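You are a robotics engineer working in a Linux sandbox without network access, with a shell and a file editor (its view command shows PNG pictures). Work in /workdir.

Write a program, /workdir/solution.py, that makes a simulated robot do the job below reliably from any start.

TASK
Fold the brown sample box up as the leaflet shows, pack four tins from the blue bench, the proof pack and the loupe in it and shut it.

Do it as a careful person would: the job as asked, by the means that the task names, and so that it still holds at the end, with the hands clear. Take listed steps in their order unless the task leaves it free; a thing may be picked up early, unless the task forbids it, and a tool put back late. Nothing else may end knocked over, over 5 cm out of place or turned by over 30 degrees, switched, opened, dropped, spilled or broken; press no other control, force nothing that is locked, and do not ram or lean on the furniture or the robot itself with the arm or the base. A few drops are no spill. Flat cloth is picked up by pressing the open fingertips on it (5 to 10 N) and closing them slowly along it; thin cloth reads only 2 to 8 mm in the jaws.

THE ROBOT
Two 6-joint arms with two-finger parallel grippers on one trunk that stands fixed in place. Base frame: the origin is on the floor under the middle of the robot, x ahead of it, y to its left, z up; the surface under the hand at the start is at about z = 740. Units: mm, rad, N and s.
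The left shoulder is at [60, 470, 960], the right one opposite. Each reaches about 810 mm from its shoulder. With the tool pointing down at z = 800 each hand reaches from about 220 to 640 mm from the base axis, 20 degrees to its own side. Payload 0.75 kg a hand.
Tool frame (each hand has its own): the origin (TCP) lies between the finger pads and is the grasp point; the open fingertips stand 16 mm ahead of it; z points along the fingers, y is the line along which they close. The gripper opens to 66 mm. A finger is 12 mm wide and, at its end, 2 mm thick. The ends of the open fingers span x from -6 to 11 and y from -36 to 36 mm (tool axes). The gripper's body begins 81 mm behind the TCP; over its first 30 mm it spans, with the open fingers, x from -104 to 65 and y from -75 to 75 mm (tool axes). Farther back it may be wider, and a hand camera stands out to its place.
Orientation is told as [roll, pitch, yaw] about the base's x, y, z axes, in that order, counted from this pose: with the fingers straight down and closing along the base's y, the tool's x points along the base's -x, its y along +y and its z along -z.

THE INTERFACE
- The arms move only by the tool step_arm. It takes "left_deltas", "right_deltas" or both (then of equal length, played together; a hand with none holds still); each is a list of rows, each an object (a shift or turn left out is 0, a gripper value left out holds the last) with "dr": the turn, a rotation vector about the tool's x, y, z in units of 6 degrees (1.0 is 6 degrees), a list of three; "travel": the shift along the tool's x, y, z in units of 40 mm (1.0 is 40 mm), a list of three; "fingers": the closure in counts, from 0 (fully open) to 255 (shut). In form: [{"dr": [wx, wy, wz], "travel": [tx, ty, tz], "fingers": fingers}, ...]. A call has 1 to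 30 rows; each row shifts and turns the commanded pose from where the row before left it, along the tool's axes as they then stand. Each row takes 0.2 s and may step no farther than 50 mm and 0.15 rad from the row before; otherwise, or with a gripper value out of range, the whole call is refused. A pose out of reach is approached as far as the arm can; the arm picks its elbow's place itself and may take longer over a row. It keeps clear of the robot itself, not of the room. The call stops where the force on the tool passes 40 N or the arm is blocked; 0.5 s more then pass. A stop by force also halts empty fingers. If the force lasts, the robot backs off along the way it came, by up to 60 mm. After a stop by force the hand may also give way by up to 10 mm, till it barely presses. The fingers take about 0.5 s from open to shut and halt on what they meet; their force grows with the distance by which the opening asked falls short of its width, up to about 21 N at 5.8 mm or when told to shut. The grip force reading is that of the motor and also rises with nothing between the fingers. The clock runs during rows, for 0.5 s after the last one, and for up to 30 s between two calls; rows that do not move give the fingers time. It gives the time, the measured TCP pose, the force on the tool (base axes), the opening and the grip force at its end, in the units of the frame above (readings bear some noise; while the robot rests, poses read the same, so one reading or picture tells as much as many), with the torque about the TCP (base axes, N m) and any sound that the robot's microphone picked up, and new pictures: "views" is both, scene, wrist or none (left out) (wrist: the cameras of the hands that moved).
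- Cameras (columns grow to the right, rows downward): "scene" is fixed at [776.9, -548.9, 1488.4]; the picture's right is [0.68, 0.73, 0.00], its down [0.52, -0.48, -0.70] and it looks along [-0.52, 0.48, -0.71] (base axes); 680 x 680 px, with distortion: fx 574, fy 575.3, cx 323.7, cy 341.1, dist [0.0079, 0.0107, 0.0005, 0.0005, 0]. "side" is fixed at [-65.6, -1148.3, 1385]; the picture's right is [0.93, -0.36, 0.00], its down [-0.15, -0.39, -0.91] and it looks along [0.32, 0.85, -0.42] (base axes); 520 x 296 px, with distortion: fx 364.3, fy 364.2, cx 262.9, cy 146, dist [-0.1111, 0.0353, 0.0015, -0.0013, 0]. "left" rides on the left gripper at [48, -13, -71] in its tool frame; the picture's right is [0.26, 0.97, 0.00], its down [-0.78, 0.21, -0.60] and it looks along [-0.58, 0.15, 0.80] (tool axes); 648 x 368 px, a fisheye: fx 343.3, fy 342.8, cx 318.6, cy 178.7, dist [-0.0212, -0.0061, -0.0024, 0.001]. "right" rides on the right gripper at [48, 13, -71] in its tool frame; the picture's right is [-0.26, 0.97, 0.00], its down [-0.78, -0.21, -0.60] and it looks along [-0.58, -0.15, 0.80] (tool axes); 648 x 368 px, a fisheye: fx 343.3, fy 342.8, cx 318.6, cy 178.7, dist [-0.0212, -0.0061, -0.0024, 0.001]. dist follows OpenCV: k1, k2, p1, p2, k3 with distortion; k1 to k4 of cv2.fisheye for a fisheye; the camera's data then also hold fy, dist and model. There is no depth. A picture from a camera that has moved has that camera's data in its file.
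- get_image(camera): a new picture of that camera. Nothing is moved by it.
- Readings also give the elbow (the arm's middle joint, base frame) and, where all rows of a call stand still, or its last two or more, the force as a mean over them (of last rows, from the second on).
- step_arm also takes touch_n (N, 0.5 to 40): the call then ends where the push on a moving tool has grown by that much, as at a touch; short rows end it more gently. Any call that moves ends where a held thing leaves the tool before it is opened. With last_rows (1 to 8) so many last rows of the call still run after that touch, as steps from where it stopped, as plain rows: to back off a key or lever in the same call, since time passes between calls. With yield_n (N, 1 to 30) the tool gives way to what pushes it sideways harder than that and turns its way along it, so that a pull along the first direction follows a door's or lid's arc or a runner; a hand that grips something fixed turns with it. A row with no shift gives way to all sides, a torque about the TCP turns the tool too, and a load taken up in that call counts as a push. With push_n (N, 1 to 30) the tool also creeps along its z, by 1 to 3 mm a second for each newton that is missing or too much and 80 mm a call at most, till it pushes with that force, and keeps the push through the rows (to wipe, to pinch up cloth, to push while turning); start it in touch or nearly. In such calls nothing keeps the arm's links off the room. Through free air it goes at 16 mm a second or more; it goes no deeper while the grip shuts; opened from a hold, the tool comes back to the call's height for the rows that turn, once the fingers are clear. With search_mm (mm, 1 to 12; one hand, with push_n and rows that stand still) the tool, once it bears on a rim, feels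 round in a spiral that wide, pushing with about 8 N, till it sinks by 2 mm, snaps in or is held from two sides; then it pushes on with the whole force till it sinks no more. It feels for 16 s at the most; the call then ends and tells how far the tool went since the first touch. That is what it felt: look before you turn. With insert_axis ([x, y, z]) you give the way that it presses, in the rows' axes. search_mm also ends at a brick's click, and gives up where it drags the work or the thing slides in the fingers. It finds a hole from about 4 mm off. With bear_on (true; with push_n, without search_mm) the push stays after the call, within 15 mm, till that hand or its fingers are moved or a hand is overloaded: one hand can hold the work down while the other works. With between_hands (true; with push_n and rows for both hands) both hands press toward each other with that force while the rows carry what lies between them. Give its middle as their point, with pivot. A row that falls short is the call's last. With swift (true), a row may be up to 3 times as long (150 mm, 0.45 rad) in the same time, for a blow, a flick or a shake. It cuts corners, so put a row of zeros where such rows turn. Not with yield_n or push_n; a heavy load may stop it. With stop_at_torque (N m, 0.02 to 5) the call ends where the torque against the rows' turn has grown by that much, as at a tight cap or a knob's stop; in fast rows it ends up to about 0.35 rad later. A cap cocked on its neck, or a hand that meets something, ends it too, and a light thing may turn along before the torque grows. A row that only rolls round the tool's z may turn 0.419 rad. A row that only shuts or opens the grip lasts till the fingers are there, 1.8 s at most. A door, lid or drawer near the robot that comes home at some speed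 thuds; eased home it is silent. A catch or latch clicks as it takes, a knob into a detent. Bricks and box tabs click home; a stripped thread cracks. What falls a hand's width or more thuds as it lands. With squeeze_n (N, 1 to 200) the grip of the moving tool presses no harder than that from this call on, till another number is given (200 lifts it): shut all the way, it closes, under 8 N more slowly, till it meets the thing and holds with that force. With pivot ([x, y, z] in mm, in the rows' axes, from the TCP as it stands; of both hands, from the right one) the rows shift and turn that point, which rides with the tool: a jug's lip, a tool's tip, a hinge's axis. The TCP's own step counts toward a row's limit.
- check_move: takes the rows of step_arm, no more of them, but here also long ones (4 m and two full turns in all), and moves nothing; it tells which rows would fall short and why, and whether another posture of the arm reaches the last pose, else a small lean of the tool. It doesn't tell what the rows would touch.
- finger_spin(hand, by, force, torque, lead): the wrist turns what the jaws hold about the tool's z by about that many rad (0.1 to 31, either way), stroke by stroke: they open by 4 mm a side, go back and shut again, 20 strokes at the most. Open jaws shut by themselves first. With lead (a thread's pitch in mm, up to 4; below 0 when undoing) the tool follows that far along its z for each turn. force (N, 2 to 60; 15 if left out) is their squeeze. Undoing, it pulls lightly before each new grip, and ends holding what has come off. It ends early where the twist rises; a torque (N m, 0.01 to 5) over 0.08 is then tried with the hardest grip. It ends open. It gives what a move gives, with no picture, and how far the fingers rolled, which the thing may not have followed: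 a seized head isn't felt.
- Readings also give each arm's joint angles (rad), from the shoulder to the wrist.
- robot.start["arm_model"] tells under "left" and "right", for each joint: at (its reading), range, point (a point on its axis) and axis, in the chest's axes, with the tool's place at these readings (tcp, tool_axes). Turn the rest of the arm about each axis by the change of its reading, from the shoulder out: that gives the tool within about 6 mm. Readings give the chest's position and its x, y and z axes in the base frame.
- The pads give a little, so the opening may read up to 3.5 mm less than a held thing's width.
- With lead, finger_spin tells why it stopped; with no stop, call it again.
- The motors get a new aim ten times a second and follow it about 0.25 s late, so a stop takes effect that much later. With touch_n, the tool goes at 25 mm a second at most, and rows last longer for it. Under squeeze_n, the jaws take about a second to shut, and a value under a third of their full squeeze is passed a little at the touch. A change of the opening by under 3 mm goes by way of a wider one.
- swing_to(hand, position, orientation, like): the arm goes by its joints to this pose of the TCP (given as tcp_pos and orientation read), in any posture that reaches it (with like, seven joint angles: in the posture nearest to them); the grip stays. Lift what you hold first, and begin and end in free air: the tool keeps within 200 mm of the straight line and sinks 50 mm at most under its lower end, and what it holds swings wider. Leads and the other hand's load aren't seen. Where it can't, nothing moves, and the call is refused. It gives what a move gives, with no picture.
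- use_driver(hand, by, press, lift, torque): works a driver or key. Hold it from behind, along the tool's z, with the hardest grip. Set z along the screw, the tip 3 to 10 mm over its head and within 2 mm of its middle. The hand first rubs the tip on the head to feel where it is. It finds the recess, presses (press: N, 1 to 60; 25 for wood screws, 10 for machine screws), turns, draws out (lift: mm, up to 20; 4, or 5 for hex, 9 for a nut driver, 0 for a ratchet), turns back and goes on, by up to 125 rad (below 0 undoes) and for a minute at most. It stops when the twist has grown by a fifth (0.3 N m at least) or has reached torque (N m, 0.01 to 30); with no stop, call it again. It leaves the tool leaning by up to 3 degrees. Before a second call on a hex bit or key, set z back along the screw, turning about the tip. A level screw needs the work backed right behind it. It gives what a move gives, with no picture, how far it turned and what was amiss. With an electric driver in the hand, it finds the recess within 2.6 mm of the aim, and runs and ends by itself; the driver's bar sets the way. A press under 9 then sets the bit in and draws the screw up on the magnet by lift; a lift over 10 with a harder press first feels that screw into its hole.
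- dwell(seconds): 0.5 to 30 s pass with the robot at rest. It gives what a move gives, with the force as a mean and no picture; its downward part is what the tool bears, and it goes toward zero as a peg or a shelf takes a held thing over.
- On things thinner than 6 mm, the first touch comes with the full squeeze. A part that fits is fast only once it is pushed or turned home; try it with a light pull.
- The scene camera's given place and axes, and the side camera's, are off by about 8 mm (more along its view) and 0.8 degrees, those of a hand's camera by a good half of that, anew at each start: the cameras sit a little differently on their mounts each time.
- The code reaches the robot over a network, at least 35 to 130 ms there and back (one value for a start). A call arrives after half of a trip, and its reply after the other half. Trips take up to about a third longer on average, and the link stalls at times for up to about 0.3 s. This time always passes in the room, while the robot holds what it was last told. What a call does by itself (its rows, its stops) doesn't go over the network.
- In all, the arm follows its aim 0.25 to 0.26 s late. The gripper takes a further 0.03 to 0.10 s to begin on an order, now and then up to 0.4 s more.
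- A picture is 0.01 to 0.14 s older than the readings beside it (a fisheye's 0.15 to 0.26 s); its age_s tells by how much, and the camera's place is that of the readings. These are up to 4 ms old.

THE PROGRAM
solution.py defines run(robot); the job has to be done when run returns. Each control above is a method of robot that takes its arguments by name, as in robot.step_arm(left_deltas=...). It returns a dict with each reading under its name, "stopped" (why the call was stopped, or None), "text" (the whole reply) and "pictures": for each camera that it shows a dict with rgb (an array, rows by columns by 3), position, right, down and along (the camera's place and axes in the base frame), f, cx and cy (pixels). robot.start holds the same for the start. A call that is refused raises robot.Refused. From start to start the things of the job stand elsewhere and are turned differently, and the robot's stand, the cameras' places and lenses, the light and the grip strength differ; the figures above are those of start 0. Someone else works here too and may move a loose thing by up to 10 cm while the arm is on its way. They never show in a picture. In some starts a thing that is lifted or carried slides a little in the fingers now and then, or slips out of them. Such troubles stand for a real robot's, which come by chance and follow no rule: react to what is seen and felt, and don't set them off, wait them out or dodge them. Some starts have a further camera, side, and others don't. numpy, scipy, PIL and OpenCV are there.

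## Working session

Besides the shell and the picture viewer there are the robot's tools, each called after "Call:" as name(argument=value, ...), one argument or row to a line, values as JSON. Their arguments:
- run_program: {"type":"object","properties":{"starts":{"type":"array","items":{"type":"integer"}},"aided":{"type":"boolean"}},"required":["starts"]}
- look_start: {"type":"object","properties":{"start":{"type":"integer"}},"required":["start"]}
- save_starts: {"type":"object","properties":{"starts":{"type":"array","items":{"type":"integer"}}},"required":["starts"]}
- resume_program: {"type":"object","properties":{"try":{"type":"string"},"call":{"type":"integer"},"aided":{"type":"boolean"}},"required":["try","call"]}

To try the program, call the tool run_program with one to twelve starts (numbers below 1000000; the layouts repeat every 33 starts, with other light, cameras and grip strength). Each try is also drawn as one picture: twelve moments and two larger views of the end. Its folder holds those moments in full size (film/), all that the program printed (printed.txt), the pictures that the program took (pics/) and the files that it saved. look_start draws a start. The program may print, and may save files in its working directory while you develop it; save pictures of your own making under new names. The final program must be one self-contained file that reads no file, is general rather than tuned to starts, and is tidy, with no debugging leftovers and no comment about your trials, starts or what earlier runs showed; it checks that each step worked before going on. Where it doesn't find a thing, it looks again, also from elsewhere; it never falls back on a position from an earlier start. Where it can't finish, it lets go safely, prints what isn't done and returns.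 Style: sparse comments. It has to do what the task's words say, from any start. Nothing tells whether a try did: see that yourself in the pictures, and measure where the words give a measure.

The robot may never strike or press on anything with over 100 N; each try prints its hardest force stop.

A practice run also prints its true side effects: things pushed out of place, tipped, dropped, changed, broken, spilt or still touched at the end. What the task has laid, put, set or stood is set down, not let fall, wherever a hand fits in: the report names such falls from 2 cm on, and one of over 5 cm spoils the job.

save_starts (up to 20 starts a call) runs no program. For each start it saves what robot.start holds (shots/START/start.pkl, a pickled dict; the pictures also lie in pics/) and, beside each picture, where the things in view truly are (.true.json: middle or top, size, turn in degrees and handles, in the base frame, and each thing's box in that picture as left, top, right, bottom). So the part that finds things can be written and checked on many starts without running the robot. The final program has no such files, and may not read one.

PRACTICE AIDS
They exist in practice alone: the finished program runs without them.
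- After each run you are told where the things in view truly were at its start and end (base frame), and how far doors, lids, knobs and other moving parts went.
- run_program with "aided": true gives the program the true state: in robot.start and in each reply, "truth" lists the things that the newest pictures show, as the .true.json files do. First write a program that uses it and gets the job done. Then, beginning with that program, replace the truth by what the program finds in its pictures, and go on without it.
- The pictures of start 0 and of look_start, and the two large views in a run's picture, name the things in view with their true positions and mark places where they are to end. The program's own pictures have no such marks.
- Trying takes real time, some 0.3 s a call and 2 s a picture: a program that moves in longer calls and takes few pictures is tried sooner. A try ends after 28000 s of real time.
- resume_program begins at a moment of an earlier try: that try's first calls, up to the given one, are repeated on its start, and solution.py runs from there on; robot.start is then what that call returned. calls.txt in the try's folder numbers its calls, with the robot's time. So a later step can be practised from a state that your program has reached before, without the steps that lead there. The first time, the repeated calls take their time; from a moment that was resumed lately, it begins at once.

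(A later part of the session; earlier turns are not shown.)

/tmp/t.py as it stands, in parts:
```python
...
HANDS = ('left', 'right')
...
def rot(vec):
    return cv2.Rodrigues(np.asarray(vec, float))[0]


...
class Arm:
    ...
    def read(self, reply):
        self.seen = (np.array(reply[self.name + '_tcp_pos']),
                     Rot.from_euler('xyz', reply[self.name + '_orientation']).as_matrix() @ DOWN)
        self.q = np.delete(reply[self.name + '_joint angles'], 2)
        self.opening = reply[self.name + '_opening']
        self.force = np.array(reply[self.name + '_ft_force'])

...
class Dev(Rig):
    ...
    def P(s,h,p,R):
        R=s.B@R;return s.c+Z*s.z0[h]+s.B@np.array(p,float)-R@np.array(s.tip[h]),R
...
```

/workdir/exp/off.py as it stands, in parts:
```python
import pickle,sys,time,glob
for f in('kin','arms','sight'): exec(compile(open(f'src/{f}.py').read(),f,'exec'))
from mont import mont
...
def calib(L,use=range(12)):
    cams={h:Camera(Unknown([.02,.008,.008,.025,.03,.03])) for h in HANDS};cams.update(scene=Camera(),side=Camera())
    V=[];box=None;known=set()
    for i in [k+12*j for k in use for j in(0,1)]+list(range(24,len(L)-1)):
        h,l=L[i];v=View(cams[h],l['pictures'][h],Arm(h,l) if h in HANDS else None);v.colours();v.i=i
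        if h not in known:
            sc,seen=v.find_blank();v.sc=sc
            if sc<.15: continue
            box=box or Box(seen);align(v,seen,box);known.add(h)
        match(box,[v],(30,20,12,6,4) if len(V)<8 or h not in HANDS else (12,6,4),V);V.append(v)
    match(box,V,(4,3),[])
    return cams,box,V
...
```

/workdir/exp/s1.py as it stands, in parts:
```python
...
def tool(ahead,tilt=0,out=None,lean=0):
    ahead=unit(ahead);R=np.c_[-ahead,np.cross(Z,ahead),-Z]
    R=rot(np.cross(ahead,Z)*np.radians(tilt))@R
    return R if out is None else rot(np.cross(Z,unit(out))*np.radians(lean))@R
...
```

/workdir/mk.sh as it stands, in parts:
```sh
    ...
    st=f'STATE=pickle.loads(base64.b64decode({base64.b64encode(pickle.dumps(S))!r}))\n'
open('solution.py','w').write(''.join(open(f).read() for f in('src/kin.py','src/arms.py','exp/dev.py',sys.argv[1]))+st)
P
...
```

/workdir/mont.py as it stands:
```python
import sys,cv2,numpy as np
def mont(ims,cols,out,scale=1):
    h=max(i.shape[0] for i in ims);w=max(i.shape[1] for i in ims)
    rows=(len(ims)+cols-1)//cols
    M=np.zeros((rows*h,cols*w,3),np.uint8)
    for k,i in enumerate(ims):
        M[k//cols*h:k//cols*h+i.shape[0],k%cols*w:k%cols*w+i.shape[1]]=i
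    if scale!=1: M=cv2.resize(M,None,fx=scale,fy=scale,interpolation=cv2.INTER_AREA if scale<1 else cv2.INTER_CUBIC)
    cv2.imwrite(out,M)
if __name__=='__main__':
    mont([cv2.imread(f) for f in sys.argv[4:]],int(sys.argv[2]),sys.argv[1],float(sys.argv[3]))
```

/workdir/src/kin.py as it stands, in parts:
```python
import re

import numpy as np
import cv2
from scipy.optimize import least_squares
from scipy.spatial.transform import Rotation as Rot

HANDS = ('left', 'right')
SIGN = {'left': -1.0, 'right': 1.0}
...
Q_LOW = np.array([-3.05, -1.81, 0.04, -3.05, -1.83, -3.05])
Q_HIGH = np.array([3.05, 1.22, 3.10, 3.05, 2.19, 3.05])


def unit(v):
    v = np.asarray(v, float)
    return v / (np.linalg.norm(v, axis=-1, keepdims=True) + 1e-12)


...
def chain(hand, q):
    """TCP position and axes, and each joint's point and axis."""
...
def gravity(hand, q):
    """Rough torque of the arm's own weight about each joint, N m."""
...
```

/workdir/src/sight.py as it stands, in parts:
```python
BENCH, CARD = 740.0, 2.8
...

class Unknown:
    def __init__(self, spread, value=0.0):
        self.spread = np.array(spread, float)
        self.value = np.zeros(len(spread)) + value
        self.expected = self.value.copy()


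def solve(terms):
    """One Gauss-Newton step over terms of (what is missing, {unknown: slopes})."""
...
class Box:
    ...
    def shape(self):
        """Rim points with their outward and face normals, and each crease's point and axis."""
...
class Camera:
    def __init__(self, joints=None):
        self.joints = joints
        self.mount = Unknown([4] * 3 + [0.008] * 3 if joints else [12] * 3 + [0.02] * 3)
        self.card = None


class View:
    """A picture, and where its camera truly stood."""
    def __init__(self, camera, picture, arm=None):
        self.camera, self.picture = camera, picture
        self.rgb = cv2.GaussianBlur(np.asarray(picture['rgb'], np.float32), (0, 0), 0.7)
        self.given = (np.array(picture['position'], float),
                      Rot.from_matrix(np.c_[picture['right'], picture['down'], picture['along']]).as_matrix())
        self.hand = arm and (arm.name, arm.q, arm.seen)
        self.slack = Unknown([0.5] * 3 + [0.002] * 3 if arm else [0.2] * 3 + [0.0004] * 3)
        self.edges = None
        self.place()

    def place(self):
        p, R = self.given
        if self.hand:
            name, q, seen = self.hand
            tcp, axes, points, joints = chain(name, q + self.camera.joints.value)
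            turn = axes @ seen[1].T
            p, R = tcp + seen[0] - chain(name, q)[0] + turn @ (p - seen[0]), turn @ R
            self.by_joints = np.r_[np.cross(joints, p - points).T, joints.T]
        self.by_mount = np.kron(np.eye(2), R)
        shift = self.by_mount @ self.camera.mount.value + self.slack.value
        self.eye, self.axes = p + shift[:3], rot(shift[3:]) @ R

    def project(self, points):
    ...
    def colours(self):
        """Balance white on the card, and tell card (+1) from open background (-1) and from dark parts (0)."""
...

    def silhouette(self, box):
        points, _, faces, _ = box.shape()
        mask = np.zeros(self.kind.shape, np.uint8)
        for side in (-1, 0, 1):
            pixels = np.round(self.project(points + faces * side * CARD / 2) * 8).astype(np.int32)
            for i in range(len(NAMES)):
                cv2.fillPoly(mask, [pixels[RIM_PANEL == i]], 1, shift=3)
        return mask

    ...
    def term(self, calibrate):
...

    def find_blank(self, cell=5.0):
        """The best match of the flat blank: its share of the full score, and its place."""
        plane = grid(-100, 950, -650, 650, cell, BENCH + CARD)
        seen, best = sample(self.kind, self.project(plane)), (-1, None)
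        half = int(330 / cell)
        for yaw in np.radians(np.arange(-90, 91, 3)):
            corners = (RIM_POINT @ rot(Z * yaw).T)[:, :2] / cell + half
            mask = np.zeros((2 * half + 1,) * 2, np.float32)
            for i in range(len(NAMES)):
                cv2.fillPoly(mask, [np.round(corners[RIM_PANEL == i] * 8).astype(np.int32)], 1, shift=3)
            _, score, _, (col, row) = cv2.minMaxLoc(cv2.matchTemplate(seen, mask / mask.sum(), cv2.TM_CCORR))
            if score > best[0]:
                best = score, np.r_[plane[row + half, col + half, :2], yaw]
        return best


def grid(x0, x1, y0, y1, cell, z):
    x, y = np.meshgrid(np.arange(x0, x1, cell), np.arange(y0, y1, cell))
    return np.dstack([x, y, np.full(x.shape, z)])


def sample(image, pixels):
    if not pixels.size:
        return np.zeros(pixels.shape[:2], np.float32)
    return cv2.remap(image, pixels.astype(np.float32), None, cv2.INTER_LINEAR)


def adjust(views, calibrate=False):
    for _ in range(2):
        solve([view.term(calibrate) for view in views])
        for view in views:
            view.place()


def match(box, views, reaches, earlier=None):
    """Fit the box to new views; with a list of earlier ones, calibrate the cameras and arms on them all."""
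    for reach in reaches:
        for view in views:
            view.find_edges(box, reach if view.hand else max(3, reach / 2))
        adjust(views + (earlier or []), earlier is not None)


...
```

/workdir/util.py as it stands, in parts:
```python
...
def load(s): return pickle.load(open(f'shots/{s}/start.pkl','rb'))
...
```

View /workdir/view/a.png

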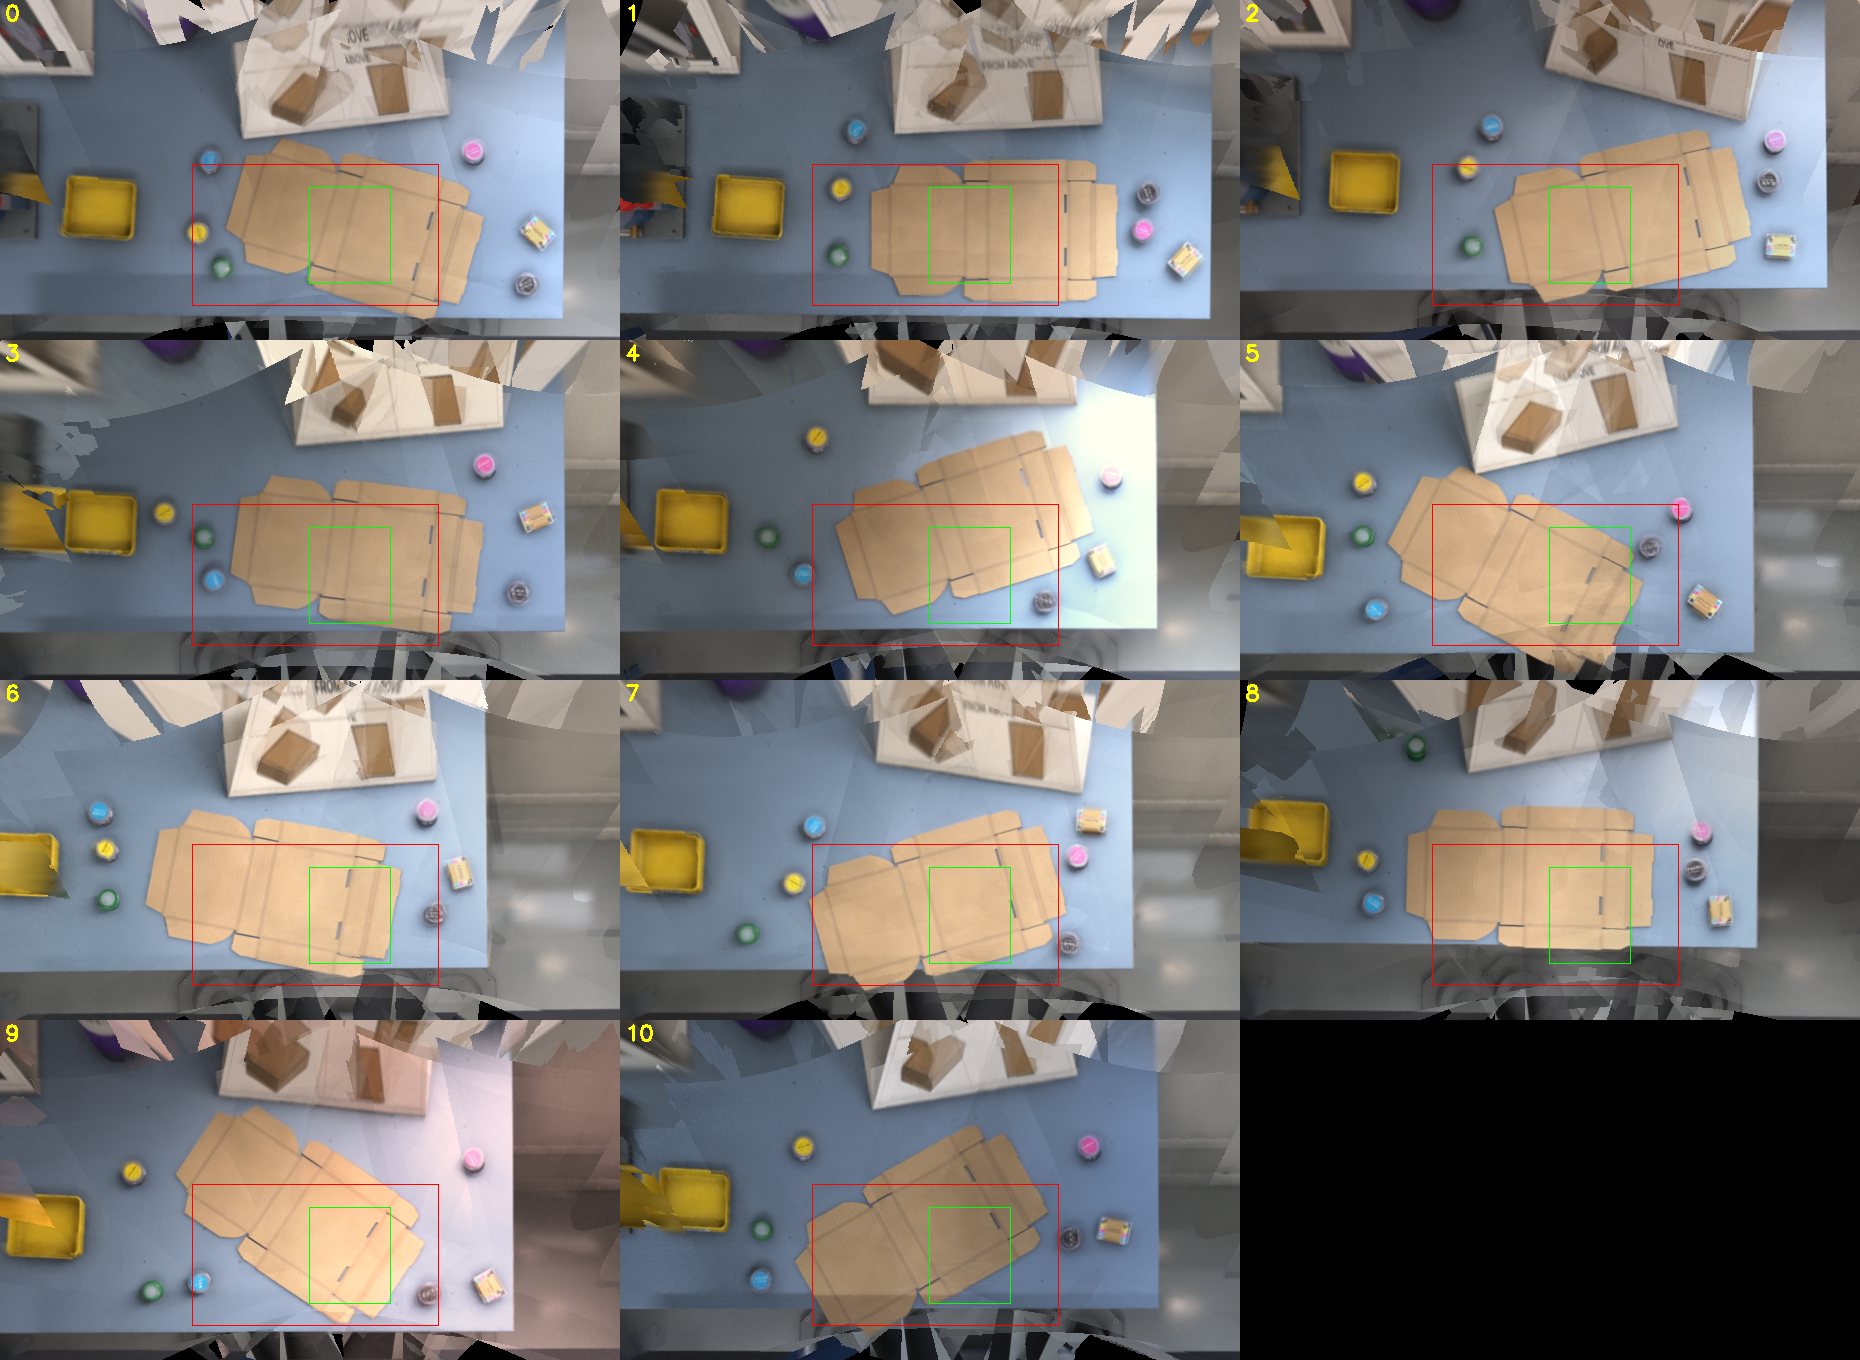

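```bash
cd /workdir
python3 - <<'E'
exec(open('exp/off.py').read().split("if __name__")[0])
ims=[]
for d in sorted(glob.glob('runs/046*'))[2:6]:
    L=pickle.load(open(d+'/log.pkl','rb'));cams,box,V=calib(L)
    T={tuple(np.round(np.array(t['centre'])/10)):t for l in L for t in l[1].get('truth',[]) if t['name'] in('tin','loupe','proof pack')}
    cl={h:cv2.erode((np.percentile([v.rgb.max(-1) for v in V if v.camera is cams[h]],70,0)>110).astype(np.float32),np.ones((15,15))) for h in HANDS}
    for t in sorted(T.values(),key=lambda t:t['name'])[:6]:
      x,y=t['centre'][:2];G=grid(x-50,x+50,y-50,y+50,.4,BENCH+18.5);acc=0;wt=1e-9
      for h in HANDS:
        for v in V:
          if v.camera is cams[h]:
            m=v.project(G);D=np.linalg.norm(G-v.eye,axis=-1);w=(sample(cl[h],m)>.99)*((v.eye[2]-740)/D)**6*(300/D)**4
            acc=acc+sample(v.balanced,m)*w[...,None];wt=wt+w
      ims.append(np.clip(acc/wt[...,None],0,255).astype(np.uint8)[::-1,:,::-1].copy())
mont(ims,6,'view/a.png',1)
E
```

```text
(no output)
```

View /workdir/view/a.png

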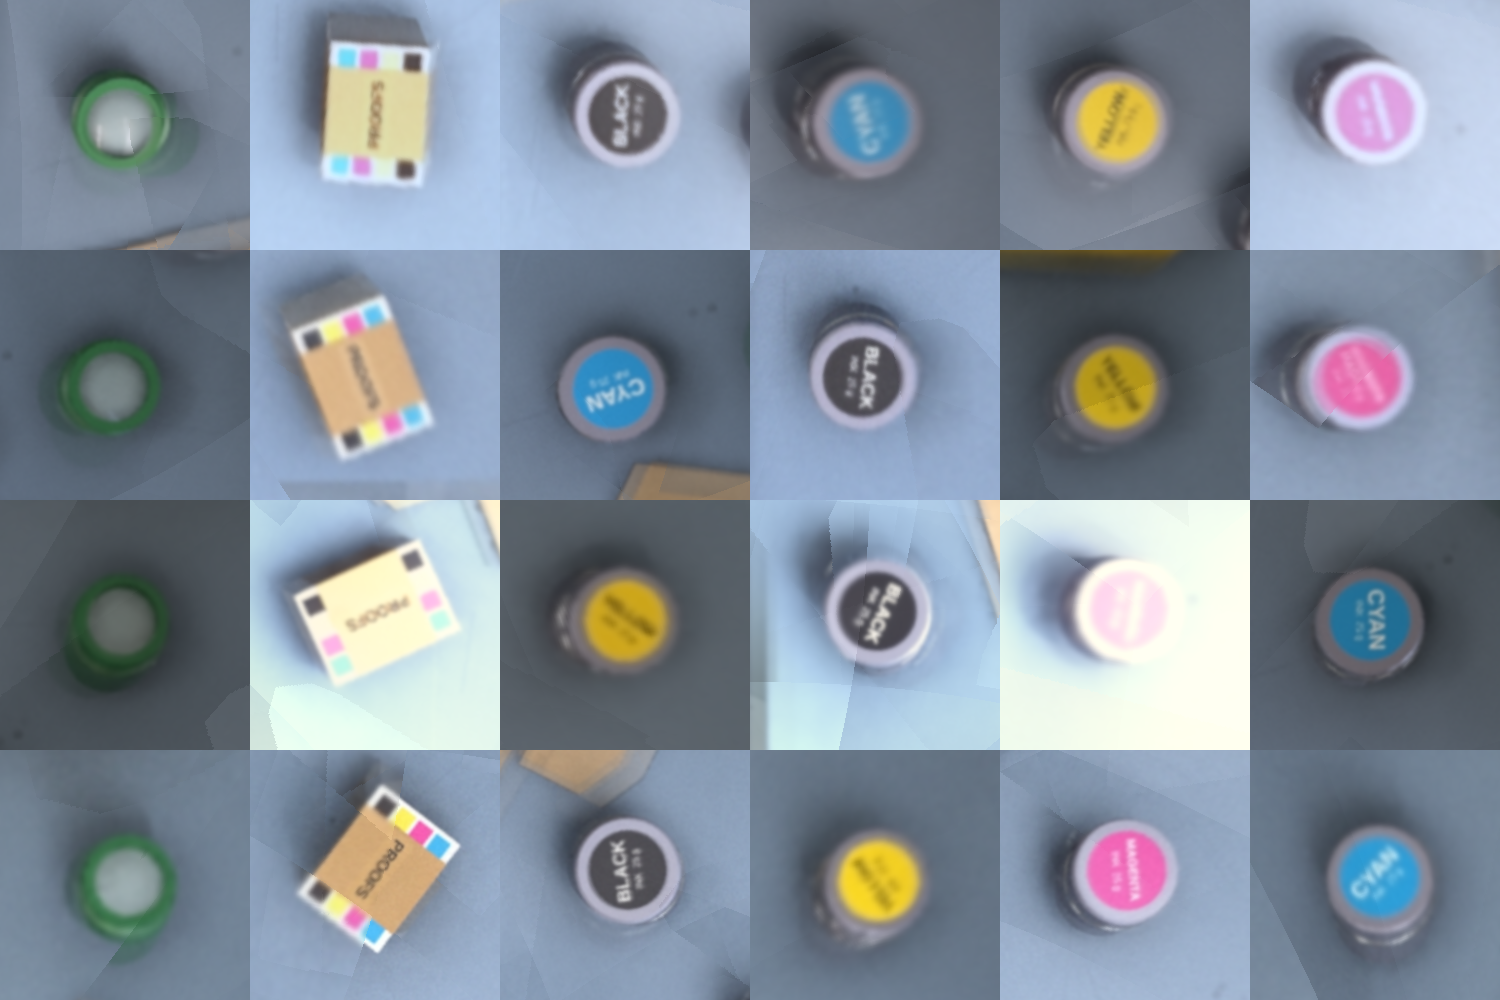

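```bash
cd /workdir && python3 - <<'E'
import re
s=open('src/kin.py').read()
s=s.replace("""import re

import numpy as np
import cv2
from scipy.optimize import least_squares
""","""import cv2
import numpy as np
from scipy import ndimage, sparse
from scipy.sparse.csgraph import dijkstra
""")
s=s.replace("Q_HIGH = np.array([3.05, 1.22, 3.10, 3.05, 2.19, 3.05])\n","Q_HIGH = np.array([3.05, 1.22, 3.10, 3.05, 2.19, 3.05])\nFLEX = np.array([0, 0.3, 2, 7, 9, 5]) / 1000\n")
open('src/kin.py','w').write(s)
s=open('src/sight.py').read()
s=s.replace("""        self.hand = arm and (arm.name, arm.q, arm.seen)
""","""        self.hand = arm and (arm.name, arm.q + FLEX * gravity(arm.name, arm.q), arm.seen, chain(arm.name, arm.q)[0])
""").replace("""            name, q, seen = self.hand
""","""            name, q, seen, modelled = self.hand
""").replace("""            p, R = tcp + seen[0] - chain(name, q)[0] + turn @ (p - seen[0]), turn @ R
""","""            self.tool = tcp + seen[0] - modelled, axes
            p, R = self.tool[0] + turn @ (p - seen[0]), turn @ R
""").replace("[4] * 3 + [0.008] * 3 if joints","[4, 4, 6] + [0.005] * 3 if joints").replace("        self.card = None\n","        self.card = self.clear = None\n")
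s=s.replace("""        self.edges = None
        self.place()""","""        self.edges = self.tips = None
        self.place()
        self.colours()""")
s=s.replace('''    def find_blank(self''','''    def find_fingers(self, others):
        """The open fingers are what stays dark in all pictures of this camera."""
        usual = np.percentile([view.rgb.max(-1) for view in others], 70, 0)
        row, col = np.indices(usual.shape)
        self.tips, fingers = [], np.zeros(usual.shape, np.uint8)
        for s in (-1, 1):
            tip, inner, *corners = self.project(self.tool[0] + (FINGER_SEEN * [1, s, 1]) @ self.tool[1].T)
            near = np.hypot(col - tip[0], row - tip[1]) < 30
            dark = np.argwhere(near & (usual <= np.percentile(usual[near], [3, 70]).mean()))[:, ::-1]
            self.tips.append(dark[np.argsort(dark @ (tip - inner))[-5:]].mean(0))
        self.camera.clear = cv2.erode((usual > 110).astype(np.float32), np.ones((15, 15)))

    def tip_term(self):
        points = self.tool[0] + (FINGER_SEEN[0] * [[1, -1, 1], [1, 1, 1]]) @ self.tool[1].T
        pixels = self.project(points)
        misses = (self.tips - pixels).ravel()
        self.tip_misses = misses
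        weight = 0.8 / np.sqrt(1 + (misses / 4) ** 4)
        slope = np.stack([self.project(points + 0.1 * e) - pixels for e in (X, Y, Z)], -1) * 10
        by_eye = -np.dstack([slope, np.cross(points[:, None] - self.eye, slope)]).reshape(4, 6)
        return misses * weight, {self.camera.mount: by_eye @ self.by_mount * weight[:, None]}

    def find_blank(self''')
s=s.replace("solve([view.term(calibrate) for view in views])","solve([view.term(calibrate) for view in views] + [view.tip_term() for view in views if view.tips])")
s=s.replace("class Unknown:","FINGER_SEEN = np.array([[6.0, 33.1, 15.5], [2.5, 39, 0]])\n\n\nclass Unknown:")
open('src/sight.py','w').write(s)
s=open('exp/off.py').read().replace("v.colours();","").replace("    match(box,V,(4,3),[])","""    for h in HANDS:
        U=[v for v in V if v.camera is cams[h]];U[0].find_fingers(U)
    match(box,V,(4,3),[])""").replace("import pickle,","from scipy.optimize import least_squares\nimport pickle,")
open('exp/off.py','w').write(s)
exec(s.split("if __name__")[0])
T=pickle.load(open('exp/tips.pkl','rb'));O=[];ims=[]
FING=np.array([(x,y,z) for z,xs,ys in((17,(-7,9),(32,37)),(-29,(-22,22),(35,57)),(-54,(-30,27),(37,60)),(-70,(-30,28),(25,76))) for x in xs for y in ys],float)
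for h,med,e,A,pic,w in T:
    v=View.__new__(View);v.eye,v.axes,v.picture=e,A,pic;im=cv2.cvtColor(med.astype(np.uint8),8)
    for s in(-1,1):
        tip,inner=v.project(np.array([[6,s*33.1,15.5],[2.5,s*39,0]]))
        r,c=np.mgrid[:368,:648];near=np.hypot(c-tip[0],r-tip[1])<30
        lo,hi=np.percentile(med[near],[3,70]);P=np.argwhere(near&(med<(lo+hi)/2))[:,::-1]
        d=unit(tip-inner);k=np.argsort(P@d)[-5:];O.append((v,s,w,P[k].mean(0),h))
        F=(FING*[1,s,1]).reshape(4,4,3)
        for k in range(4):
            for j in range(3): cv2.polylines(im,[v.project(np.linspace(F[j,k],F[j+1,k],8)).astype(np.int32)],False,[(0,0,255),(0,255,0),(255,0,0)][j])
    ims.append(im)
f=lambda x:np.array([v.project(np.array([x[0],s*(w/2+x[1]),15.5]))-p for v,s,w,p,h in O])
r=least_squares(lambda x:f(x).ravel(),[6,0],loss='soft_l1');print(r.x,f(r.x).std(0))
mont(ims[:4],2,'view/a.png',1)
L=pickle.load(open('runs/046_start33/log.pkl','rb'));print(L[24][1].keys())
E
```

```text
[7.28892885 0.56832348] [2.99427799 3.34273003]
dict_keys(['stopped', 'text', 'taken', 'truth', 'pictures'])
```

View /workdir/view/a.png

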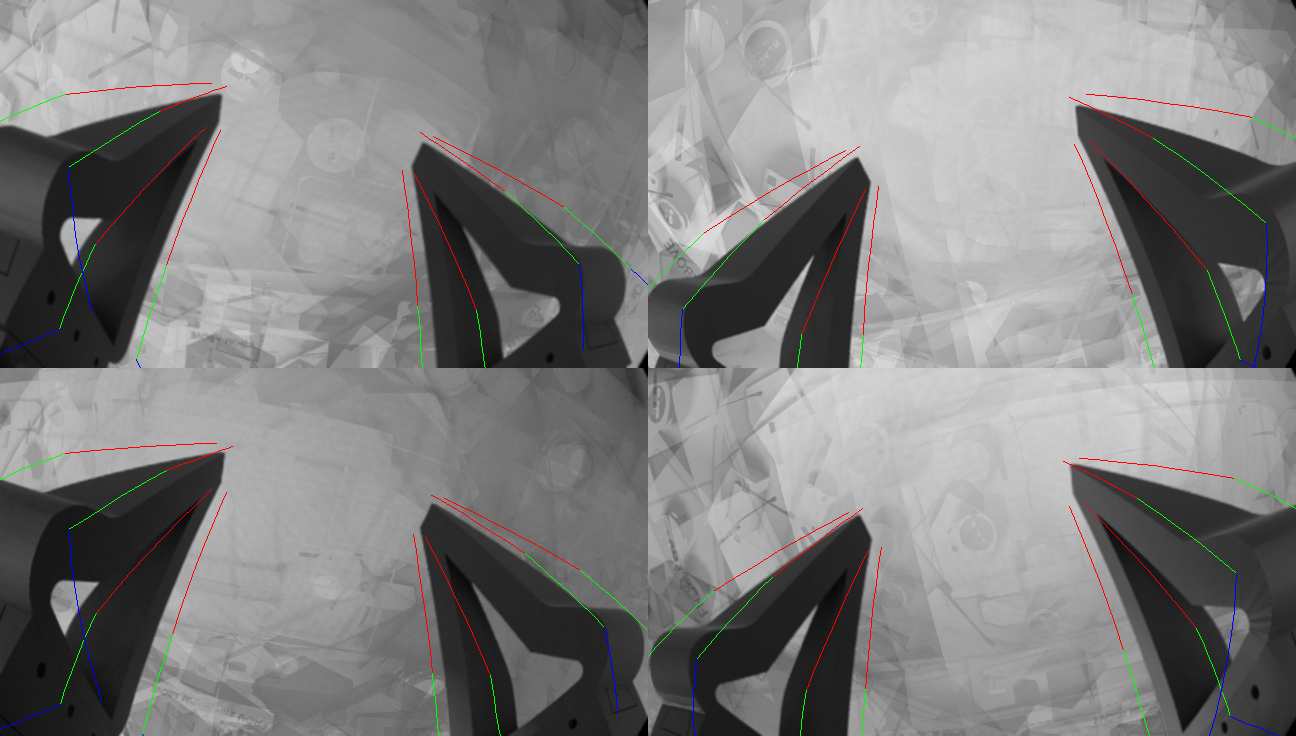

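```bash
cd /workdir && python3 - <<'E'
s=open('src/sight.py').read()
s=s.replace("FINGER_SEEN = np.array([[6.0, 33.1, 15.5], [2.5, 39, 0]])","""FINGER_SEEN = np.array([[7.3, 33.5, 15.5], [2.5, 39, 0]])
FINGER_HULL = np.array([(x, y, z) for z, xs, ys in ((17, (-7, 9), (-1, 4)), (-6, (-15, 16), (0, 14)),
                                                    (-29, (-22, 22), (2, 24)), (-54, (-30, 27), (4, 27)),
                                                    (-70, (-30, 28), (0, 43))) for x in xs for y in ys], float)""")
s=s.replace("        self.card = self.clear = None\n","        self.card = None\n")
s=s.replace("        self.camera.clear = cv2.erode((usual > 110).astype(np.float32), np.ones((15, 15)))\n","")
s=s.replace("self.tips, fingers = [], np.zeros(usual.shape, np.uint8)","self.tips = []").replace("tip, inner, *corners =","tip, inner =")
s=s.replace("""        self.place()
        self.colours()
""","""        self.place()
        self.clear = np.pad(np.ones(np.subtract(self.rgb.shape[:2], 6), np.float32), 3)
        for s in (-1, 1) if arm else ():
            finger = self.project(self.tool[0] + ((FINGER_HULL + Y * arm.opening / 2) * [1, s, 1]) @ self.tool[1].T)
            cv2.fillConvexPoly(self.clear, cv2.convexHull(finger.astype(np.int32)), 0)
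        self.colours()
""")
s=s.replace("""        self.clear = np.pad(np.ones(np.subtract(self.rgb.shape[:2], 6), np.float32), 3)
        for s in (-1, 1) if arm else ():
            finger = self.project(self.tool[0] + ((FINGER_HULL + Y * arm.opening / 2) * [1, s, 1]) @ self.tool[1].T)
            cv2.fillConvexPoly(self.clear, cv2.convexHull(finger.astype(np.int32)), 0)
""","").replace("        self.edges = self.tips = None\n","        self.opening = arm and arm.opening\n        self.edges = self.tips = None\n")
s=s.replace('''    def silhouette(self''','''    def unhidden(self):
        clear = np.pad(np.ones(np.subtract(self.kind.shape, 6), np.float32), 3)
        for s in (-1, 1) if self.hand else ():
            finger = self.project(self.tool[0] + ((FINGER_HULL + Y * self.opening / 2) * [1, s, 1]) @ self.tool[1].T)
            cv2.fillConvexPoly(clear, cv2.convexHull(finger.astype(np.int32)), 0)
        return clear

    def silhouette(self''')
open('src/sight.py','w').write(s)
E
cat > src/things.py <<'E'


THING_HEIGHT = 19.0
WIDTH = {'tin': 43.0, 'loupe': 40.0, 'proof pack': 40.0}
RADIUS = {'tin': 21.5, 'loupe': 20.0, 'proof pack': 34.0}
WANTED = {'tin': 4, 'loupe': 1, 'proof pack': 1}


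class Thing:
    def __init__(self, kind, xy, yaw=0.0, score=1.0):
        self.kind, self.xy, self.yaw, self.score = kind, np.array(xy, float), yaw, score

    def covers(self, plane, margin=0.0):
        along, across = np.moveaxis(np.abs((plane[..., :2] - self.xy) @ rot(Z * self.yaw)[:2, :2]), -1, 0)
        if self.kind == 'proof pack':
            return (along < 27.5 + margin) & (across < 20 + margin)
        return np.hypot(along, across) < RADIUS[self.kind] + margin


def overlay(views, plane):
    """The views laid on a level plane: mean colour, edge directions (angle doubled) and how well each spot is seen."""
    colour, edges, total = 0, 0, 1e-9
    for view in views:
        pixels = view.project(plane)
        distance = np.linalg.norm(plane - view.eye, axis=-1)
        weight = cv2.erode(sample(view.unhidden(), pixels), np.ones((5, 5))) > 0.99
        weight = weight * ((view.eye[2] - BENCH) / distance) ** 4 * (300 / distance) ** 2
        rgb = sample(view.balanced, pixels)
        log = np.log(cv2.GaussianBlur(rgb, (0, 0), 0.6) + 25)
        slope = (cv2.Sobel(log, -1, 1, 0) + 1j * cv2.Sobel(log, -1, 0, 1)) / 8
        edges = edges + weight * np.sum(slope ** 2, -1) / (np.sum(np.abs(slope) ** 2, -1) + 0.035 ** 2)
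        colour, total = colour + weight[..., None] * rgb, total + weight
    return colour / total[..., None], edges / total, total


def stencil(kind, yaw, cell):
    """The edges that the top of such a thing shows, as a filter for edge directions."""
    if kind == 'proof pack':
        t = np.linspace(-1, 1, 40)
        lines = [(s * 27.5 + 19j * t, 1, 1.0) for s in (-1, 1)] + [(26 * t + s * 20j, -1, 1.3) for s in (-1, 1)]
        lines += [(s * 17.7 + 17j * t, 1, 0.5) for s in (-1, 1)]
    else:
        ring = np.exp(2j * np.pi * np.arange(120) / 120)
        lines = [(r * ring, ring ** 2, w) for r, w in zip((16, 21.3) if kind == 'tin' else (13.3, 18.6), (2, 1))]
    half, turn = int(38 / cell), np.exp(1j * yaw)
    y, x = np.mgrid[-half:half + 1, -half:half + 1]
    kernel = total = 0
    for points, direction, weight in lines:
        blots = weight * np.exp(-np.abs((x + 1j * y)[..., None] - points * turn / cell) ** 2 / 0.5)
        kernel, total = kernel + np.sum(blots * direction * turn ** 2, -1), total + blots.sum()
    return kernel / total


def find_things(views, bounds, cell=1.5, floor=0.0):
    plane = grid(*bounds, cell, BENCH + floor + THING_HEIGHT - 0.5)
    colour, edges, _ = overlay(views, plane)
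    red, green, blue = np.moveaxis(colour / (colour.mean(-1, keepdims=True) + 10), -1, 0)
    found = []
    for kind in WANTED:
        yaws = np.radians(np.arange(0, 180, 3)) if kind == 'proof pack' else np.zeros(1)
        kernels = [stencil(kind, yaw, cell) for yaw in yaws]
        scores = np.array([cv2.filter2D(np.float32(edges.real), -1, k.real) + cv2.filter2D(np.float32(edges.imag), -1, k.imag)
                           for k in kernels])
        best = scores.max(0)
        for row, col in np.argwhere((best > 0.36) & (best == ndimage.maximum_filter(best, int(25 / cell)))):
            thing = Thing(kind, plane[row, col, :2], yaws[scores[:, row, col].argmax()], best[row, col])
            top = thing.covers(plane, -1)
            pink, grass = (np.minimum(red, blue) - green)[top], (green - np.maximum(red, blue))[top]
            thing.marks = np.percentile(pink, 98), np.percentile(grass, 75)
            if (np.percentile(grass, 75) > 0.04) == (kind == 'loupe') and (kind != 'proof pack' or np.percentile(pink, 98) > 0.02):
                found.append(thing)
    things = []
    for thing in sorted(found, key=lambda t: -t.score):
        if all(np.linalg.norm(thing.xy - other.xy) > 35 for other in things):
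            things.append(thing)
    return things
E
sed -i "s/for f in('kin','arms','sight')/for f in('kin','arms','sight','things')/" exp/off.py
python3 - <<'E'
exec(open('exp/off.py').read().split("if __name__")[0])
ims=[]
for d in sorted(glob.glob('runs/046*')):
    L=pickle.load(open(d+'/log.pkl','rb'));cams,box,V=calib(L);H=[v for v in V if v.hand and v.i%12 in(0,1,6,8,10,11)]
    T=np.array([t['centre'][:2] for l in L for t in l[1].get('truth',[]) if t['name'] in('tin','loupe','proof pack')])
    t0=time.time();F=find_things(H,(200,740,-540,560))
    print(d[-2:],'%.1fs'%(time.time()-t0),' '.join('%s %.2f e%.0f (%.2f,%.2f)|'%(f.kind[0],f.score,np.linalg.norm(T-f.xy,axis=1).min(),*f.marks) for f in F),[v.tip_misses.round(1) for v in V if v.tips])
    c,e,w=overlay(H,grid(130,780,-580,620,2.5,BENCH));im=np.dstack([np.abs(e)*255,np.abs(e)*255,np.clip(128+np.log((c[...,0]+4)/(c[...,2]+4))*400,0,255)]).astype(np.uint8)
    ims.append(im.transpose(1,0,2)[::-1,::-1].copy())
mont(ims,3,'view/a.png',1)
E
```

```text
33 4.7s t 0.95 e5 (0.05,-0.09)| t 0.92 e11 (0.04,-0.06)| t 0.92 e7 (0.02,-0.11)| t 0.90 e10 (0.37,-0.13)| l 0.85 e5 (-0.05,0.31)| p 0.76 e11 (0.38,-0.09)| t 0.36 e300 (-0.04,-0.07)| [array([ 1. ,  0.5, -1. , -0.3]), array([ 1.2,  0.6, -1.2,  0.2])]
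34 3.9s t 0.94 e9 (0.05,-0.08)| t 0.92 e10 (0.03,-0.10)| t 0.89 e10 (0.03,-0.07)| t 0.86 e10 (0.47,-0.14)| l 0.84 e9 (-0.06,0.31)| p 0.73 e11 (0.25,-0.05)| [array([ 0.1,  0.1, -1.6,  0.1]), array([ 0.4, -0.5, -0.5, -1.1])]
35 4.6s t 0.93 e3 (0.04,-0.08)| t 0.90 e4 (0.04,-0.05)| t 0.90 e3 (0.03,-0.11)| l 0.83 e3 (-0.04,0.28)| t 0.81 e5 (0.31,-0.11)| p 0.74 e4 (0.27,-0.00)| [array([ 2.8, -0.3,  0. , -0.6]), array([ 7.8, -0.8,  0.6,  1.1])]
36 4.4s t 0.95 e4 (0.03,-0.07)| t 0.94 e7 (0.03,-0.08)| t 0.94 e7 (0.02,-0.13)| t 0.91 e5 (0.39,-0.17)| l 0.88 e6 (-0.08,0.34)| p 0.72 e4 (0.30,-0.12)| [array([ 1.8, -0.3, -1.2,  0.4]), array([-0.2, -0.3, -0.3, -1.5])]
37 4.4s t 0.93 e1 (0.04,-0.08)| t 0.92 e2 (0.03,-0.10)| t 0.88 e6 (0.03,-0.07)| l 0.86 e1 (-0.06,0.37)| p 0.72 e5 (0.15,-0.03)| t 0.43 e5 (0.08,-0.03)| [array([ 0.9, -2.9, -0.4, -2.6]), array([ 0.6, -2.8,  0.4, -2.8])]
38 4.7s t 0.92 e3 (0.01,-0.11)| t 0.91 e2 (0.43,-0.12)| t 0.91 e3 (0.03,-0.08)| t 0.90 e1 (0.03,-0.06)| l 0.88 e3 (-0.09,0.32)| p 0.75 e3 (0.31,-0.11)| p 0.40 e254 (0.05,0.00)| [array([ 0.3, -0.5,  0.1,  0.2]), array([ 1.9,  0.9, -0.5, -0.3])]
39 4.7s l 0.90 e2 (-0.08,0.32)| t 0.90 e5 (0.03,-0.04)| t 0.90 e3 (0.04,-0.07)| t 0.88 e5 (0.34,-0.07)| t 0.85 e4 (0.02,-0.12)| p 0.76 e5 (0.27,-0.05)| [array([ 0.9, -2.1,  1.2, -3.1]), array([ 1.9, -0.7, -0.1, -0.4])]
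40 4.5s t 0.92 e2 (0.03,-0.08)| t 0.89 e3 (0.04,-0.04)| t 0.89 e4 (0.38,-0.09)| t 0.88 e3 (0.01,-0.12)| l 0.87 e1 (-0.09,0.30)| p 0.69 e3 (0.19,-0.05)| [array([ 0.9,  0.3, -1.1, -0.4]), array([ 3.4, -0.4, -0.2,  0.1])]
41 4.7s t 0.92 e10 (0.03,-0.08)| t 0.92 e9 (0.01,-0.14)| t 0.90 e7 (0.04,-0.06)| l 0.81 e12 (-0.07,0.27)| t 0.80 e8 (0.29,-0.05)| p 0.76 e6 (0.29,-0.07)| [array([-0.4, -1.2, -4.3, -0.4]), array([ 0. , -0.9, -0.5, -3.6])]
42 4.6s t 0.91 e4 (0.06,-0.10)| l 0.88 e4 (-0.06,0.37)| t 0.87 e5 (0.05,-0.12)| t 0.87 e6 (0.07,-0.15)| t 0.64 e7 (0.20,-0.16)| p 0.62 e8 (0.15,-0.11)| [array([ 0. , -2.7,  0.6, -2.6]), array([ 0.4, -1.1,  0.3, -0.3])]
43 4.0s t 0.93 e3 (0.04,-0.05)| t 0.93 e3 (0.01,-0.16)| t 0.92 e2 (0.02,-0.09)| t 0.92 e2 (0.48,-0.26)| l 0.88 e4 (-0.10,0.31)| p 0.70 e4 (0.42,-0.17)| [array([ 0.8, -2.8, -0.5, -0.8]), array([ 5.2, -1.1,  1.6, -0.1])]
```

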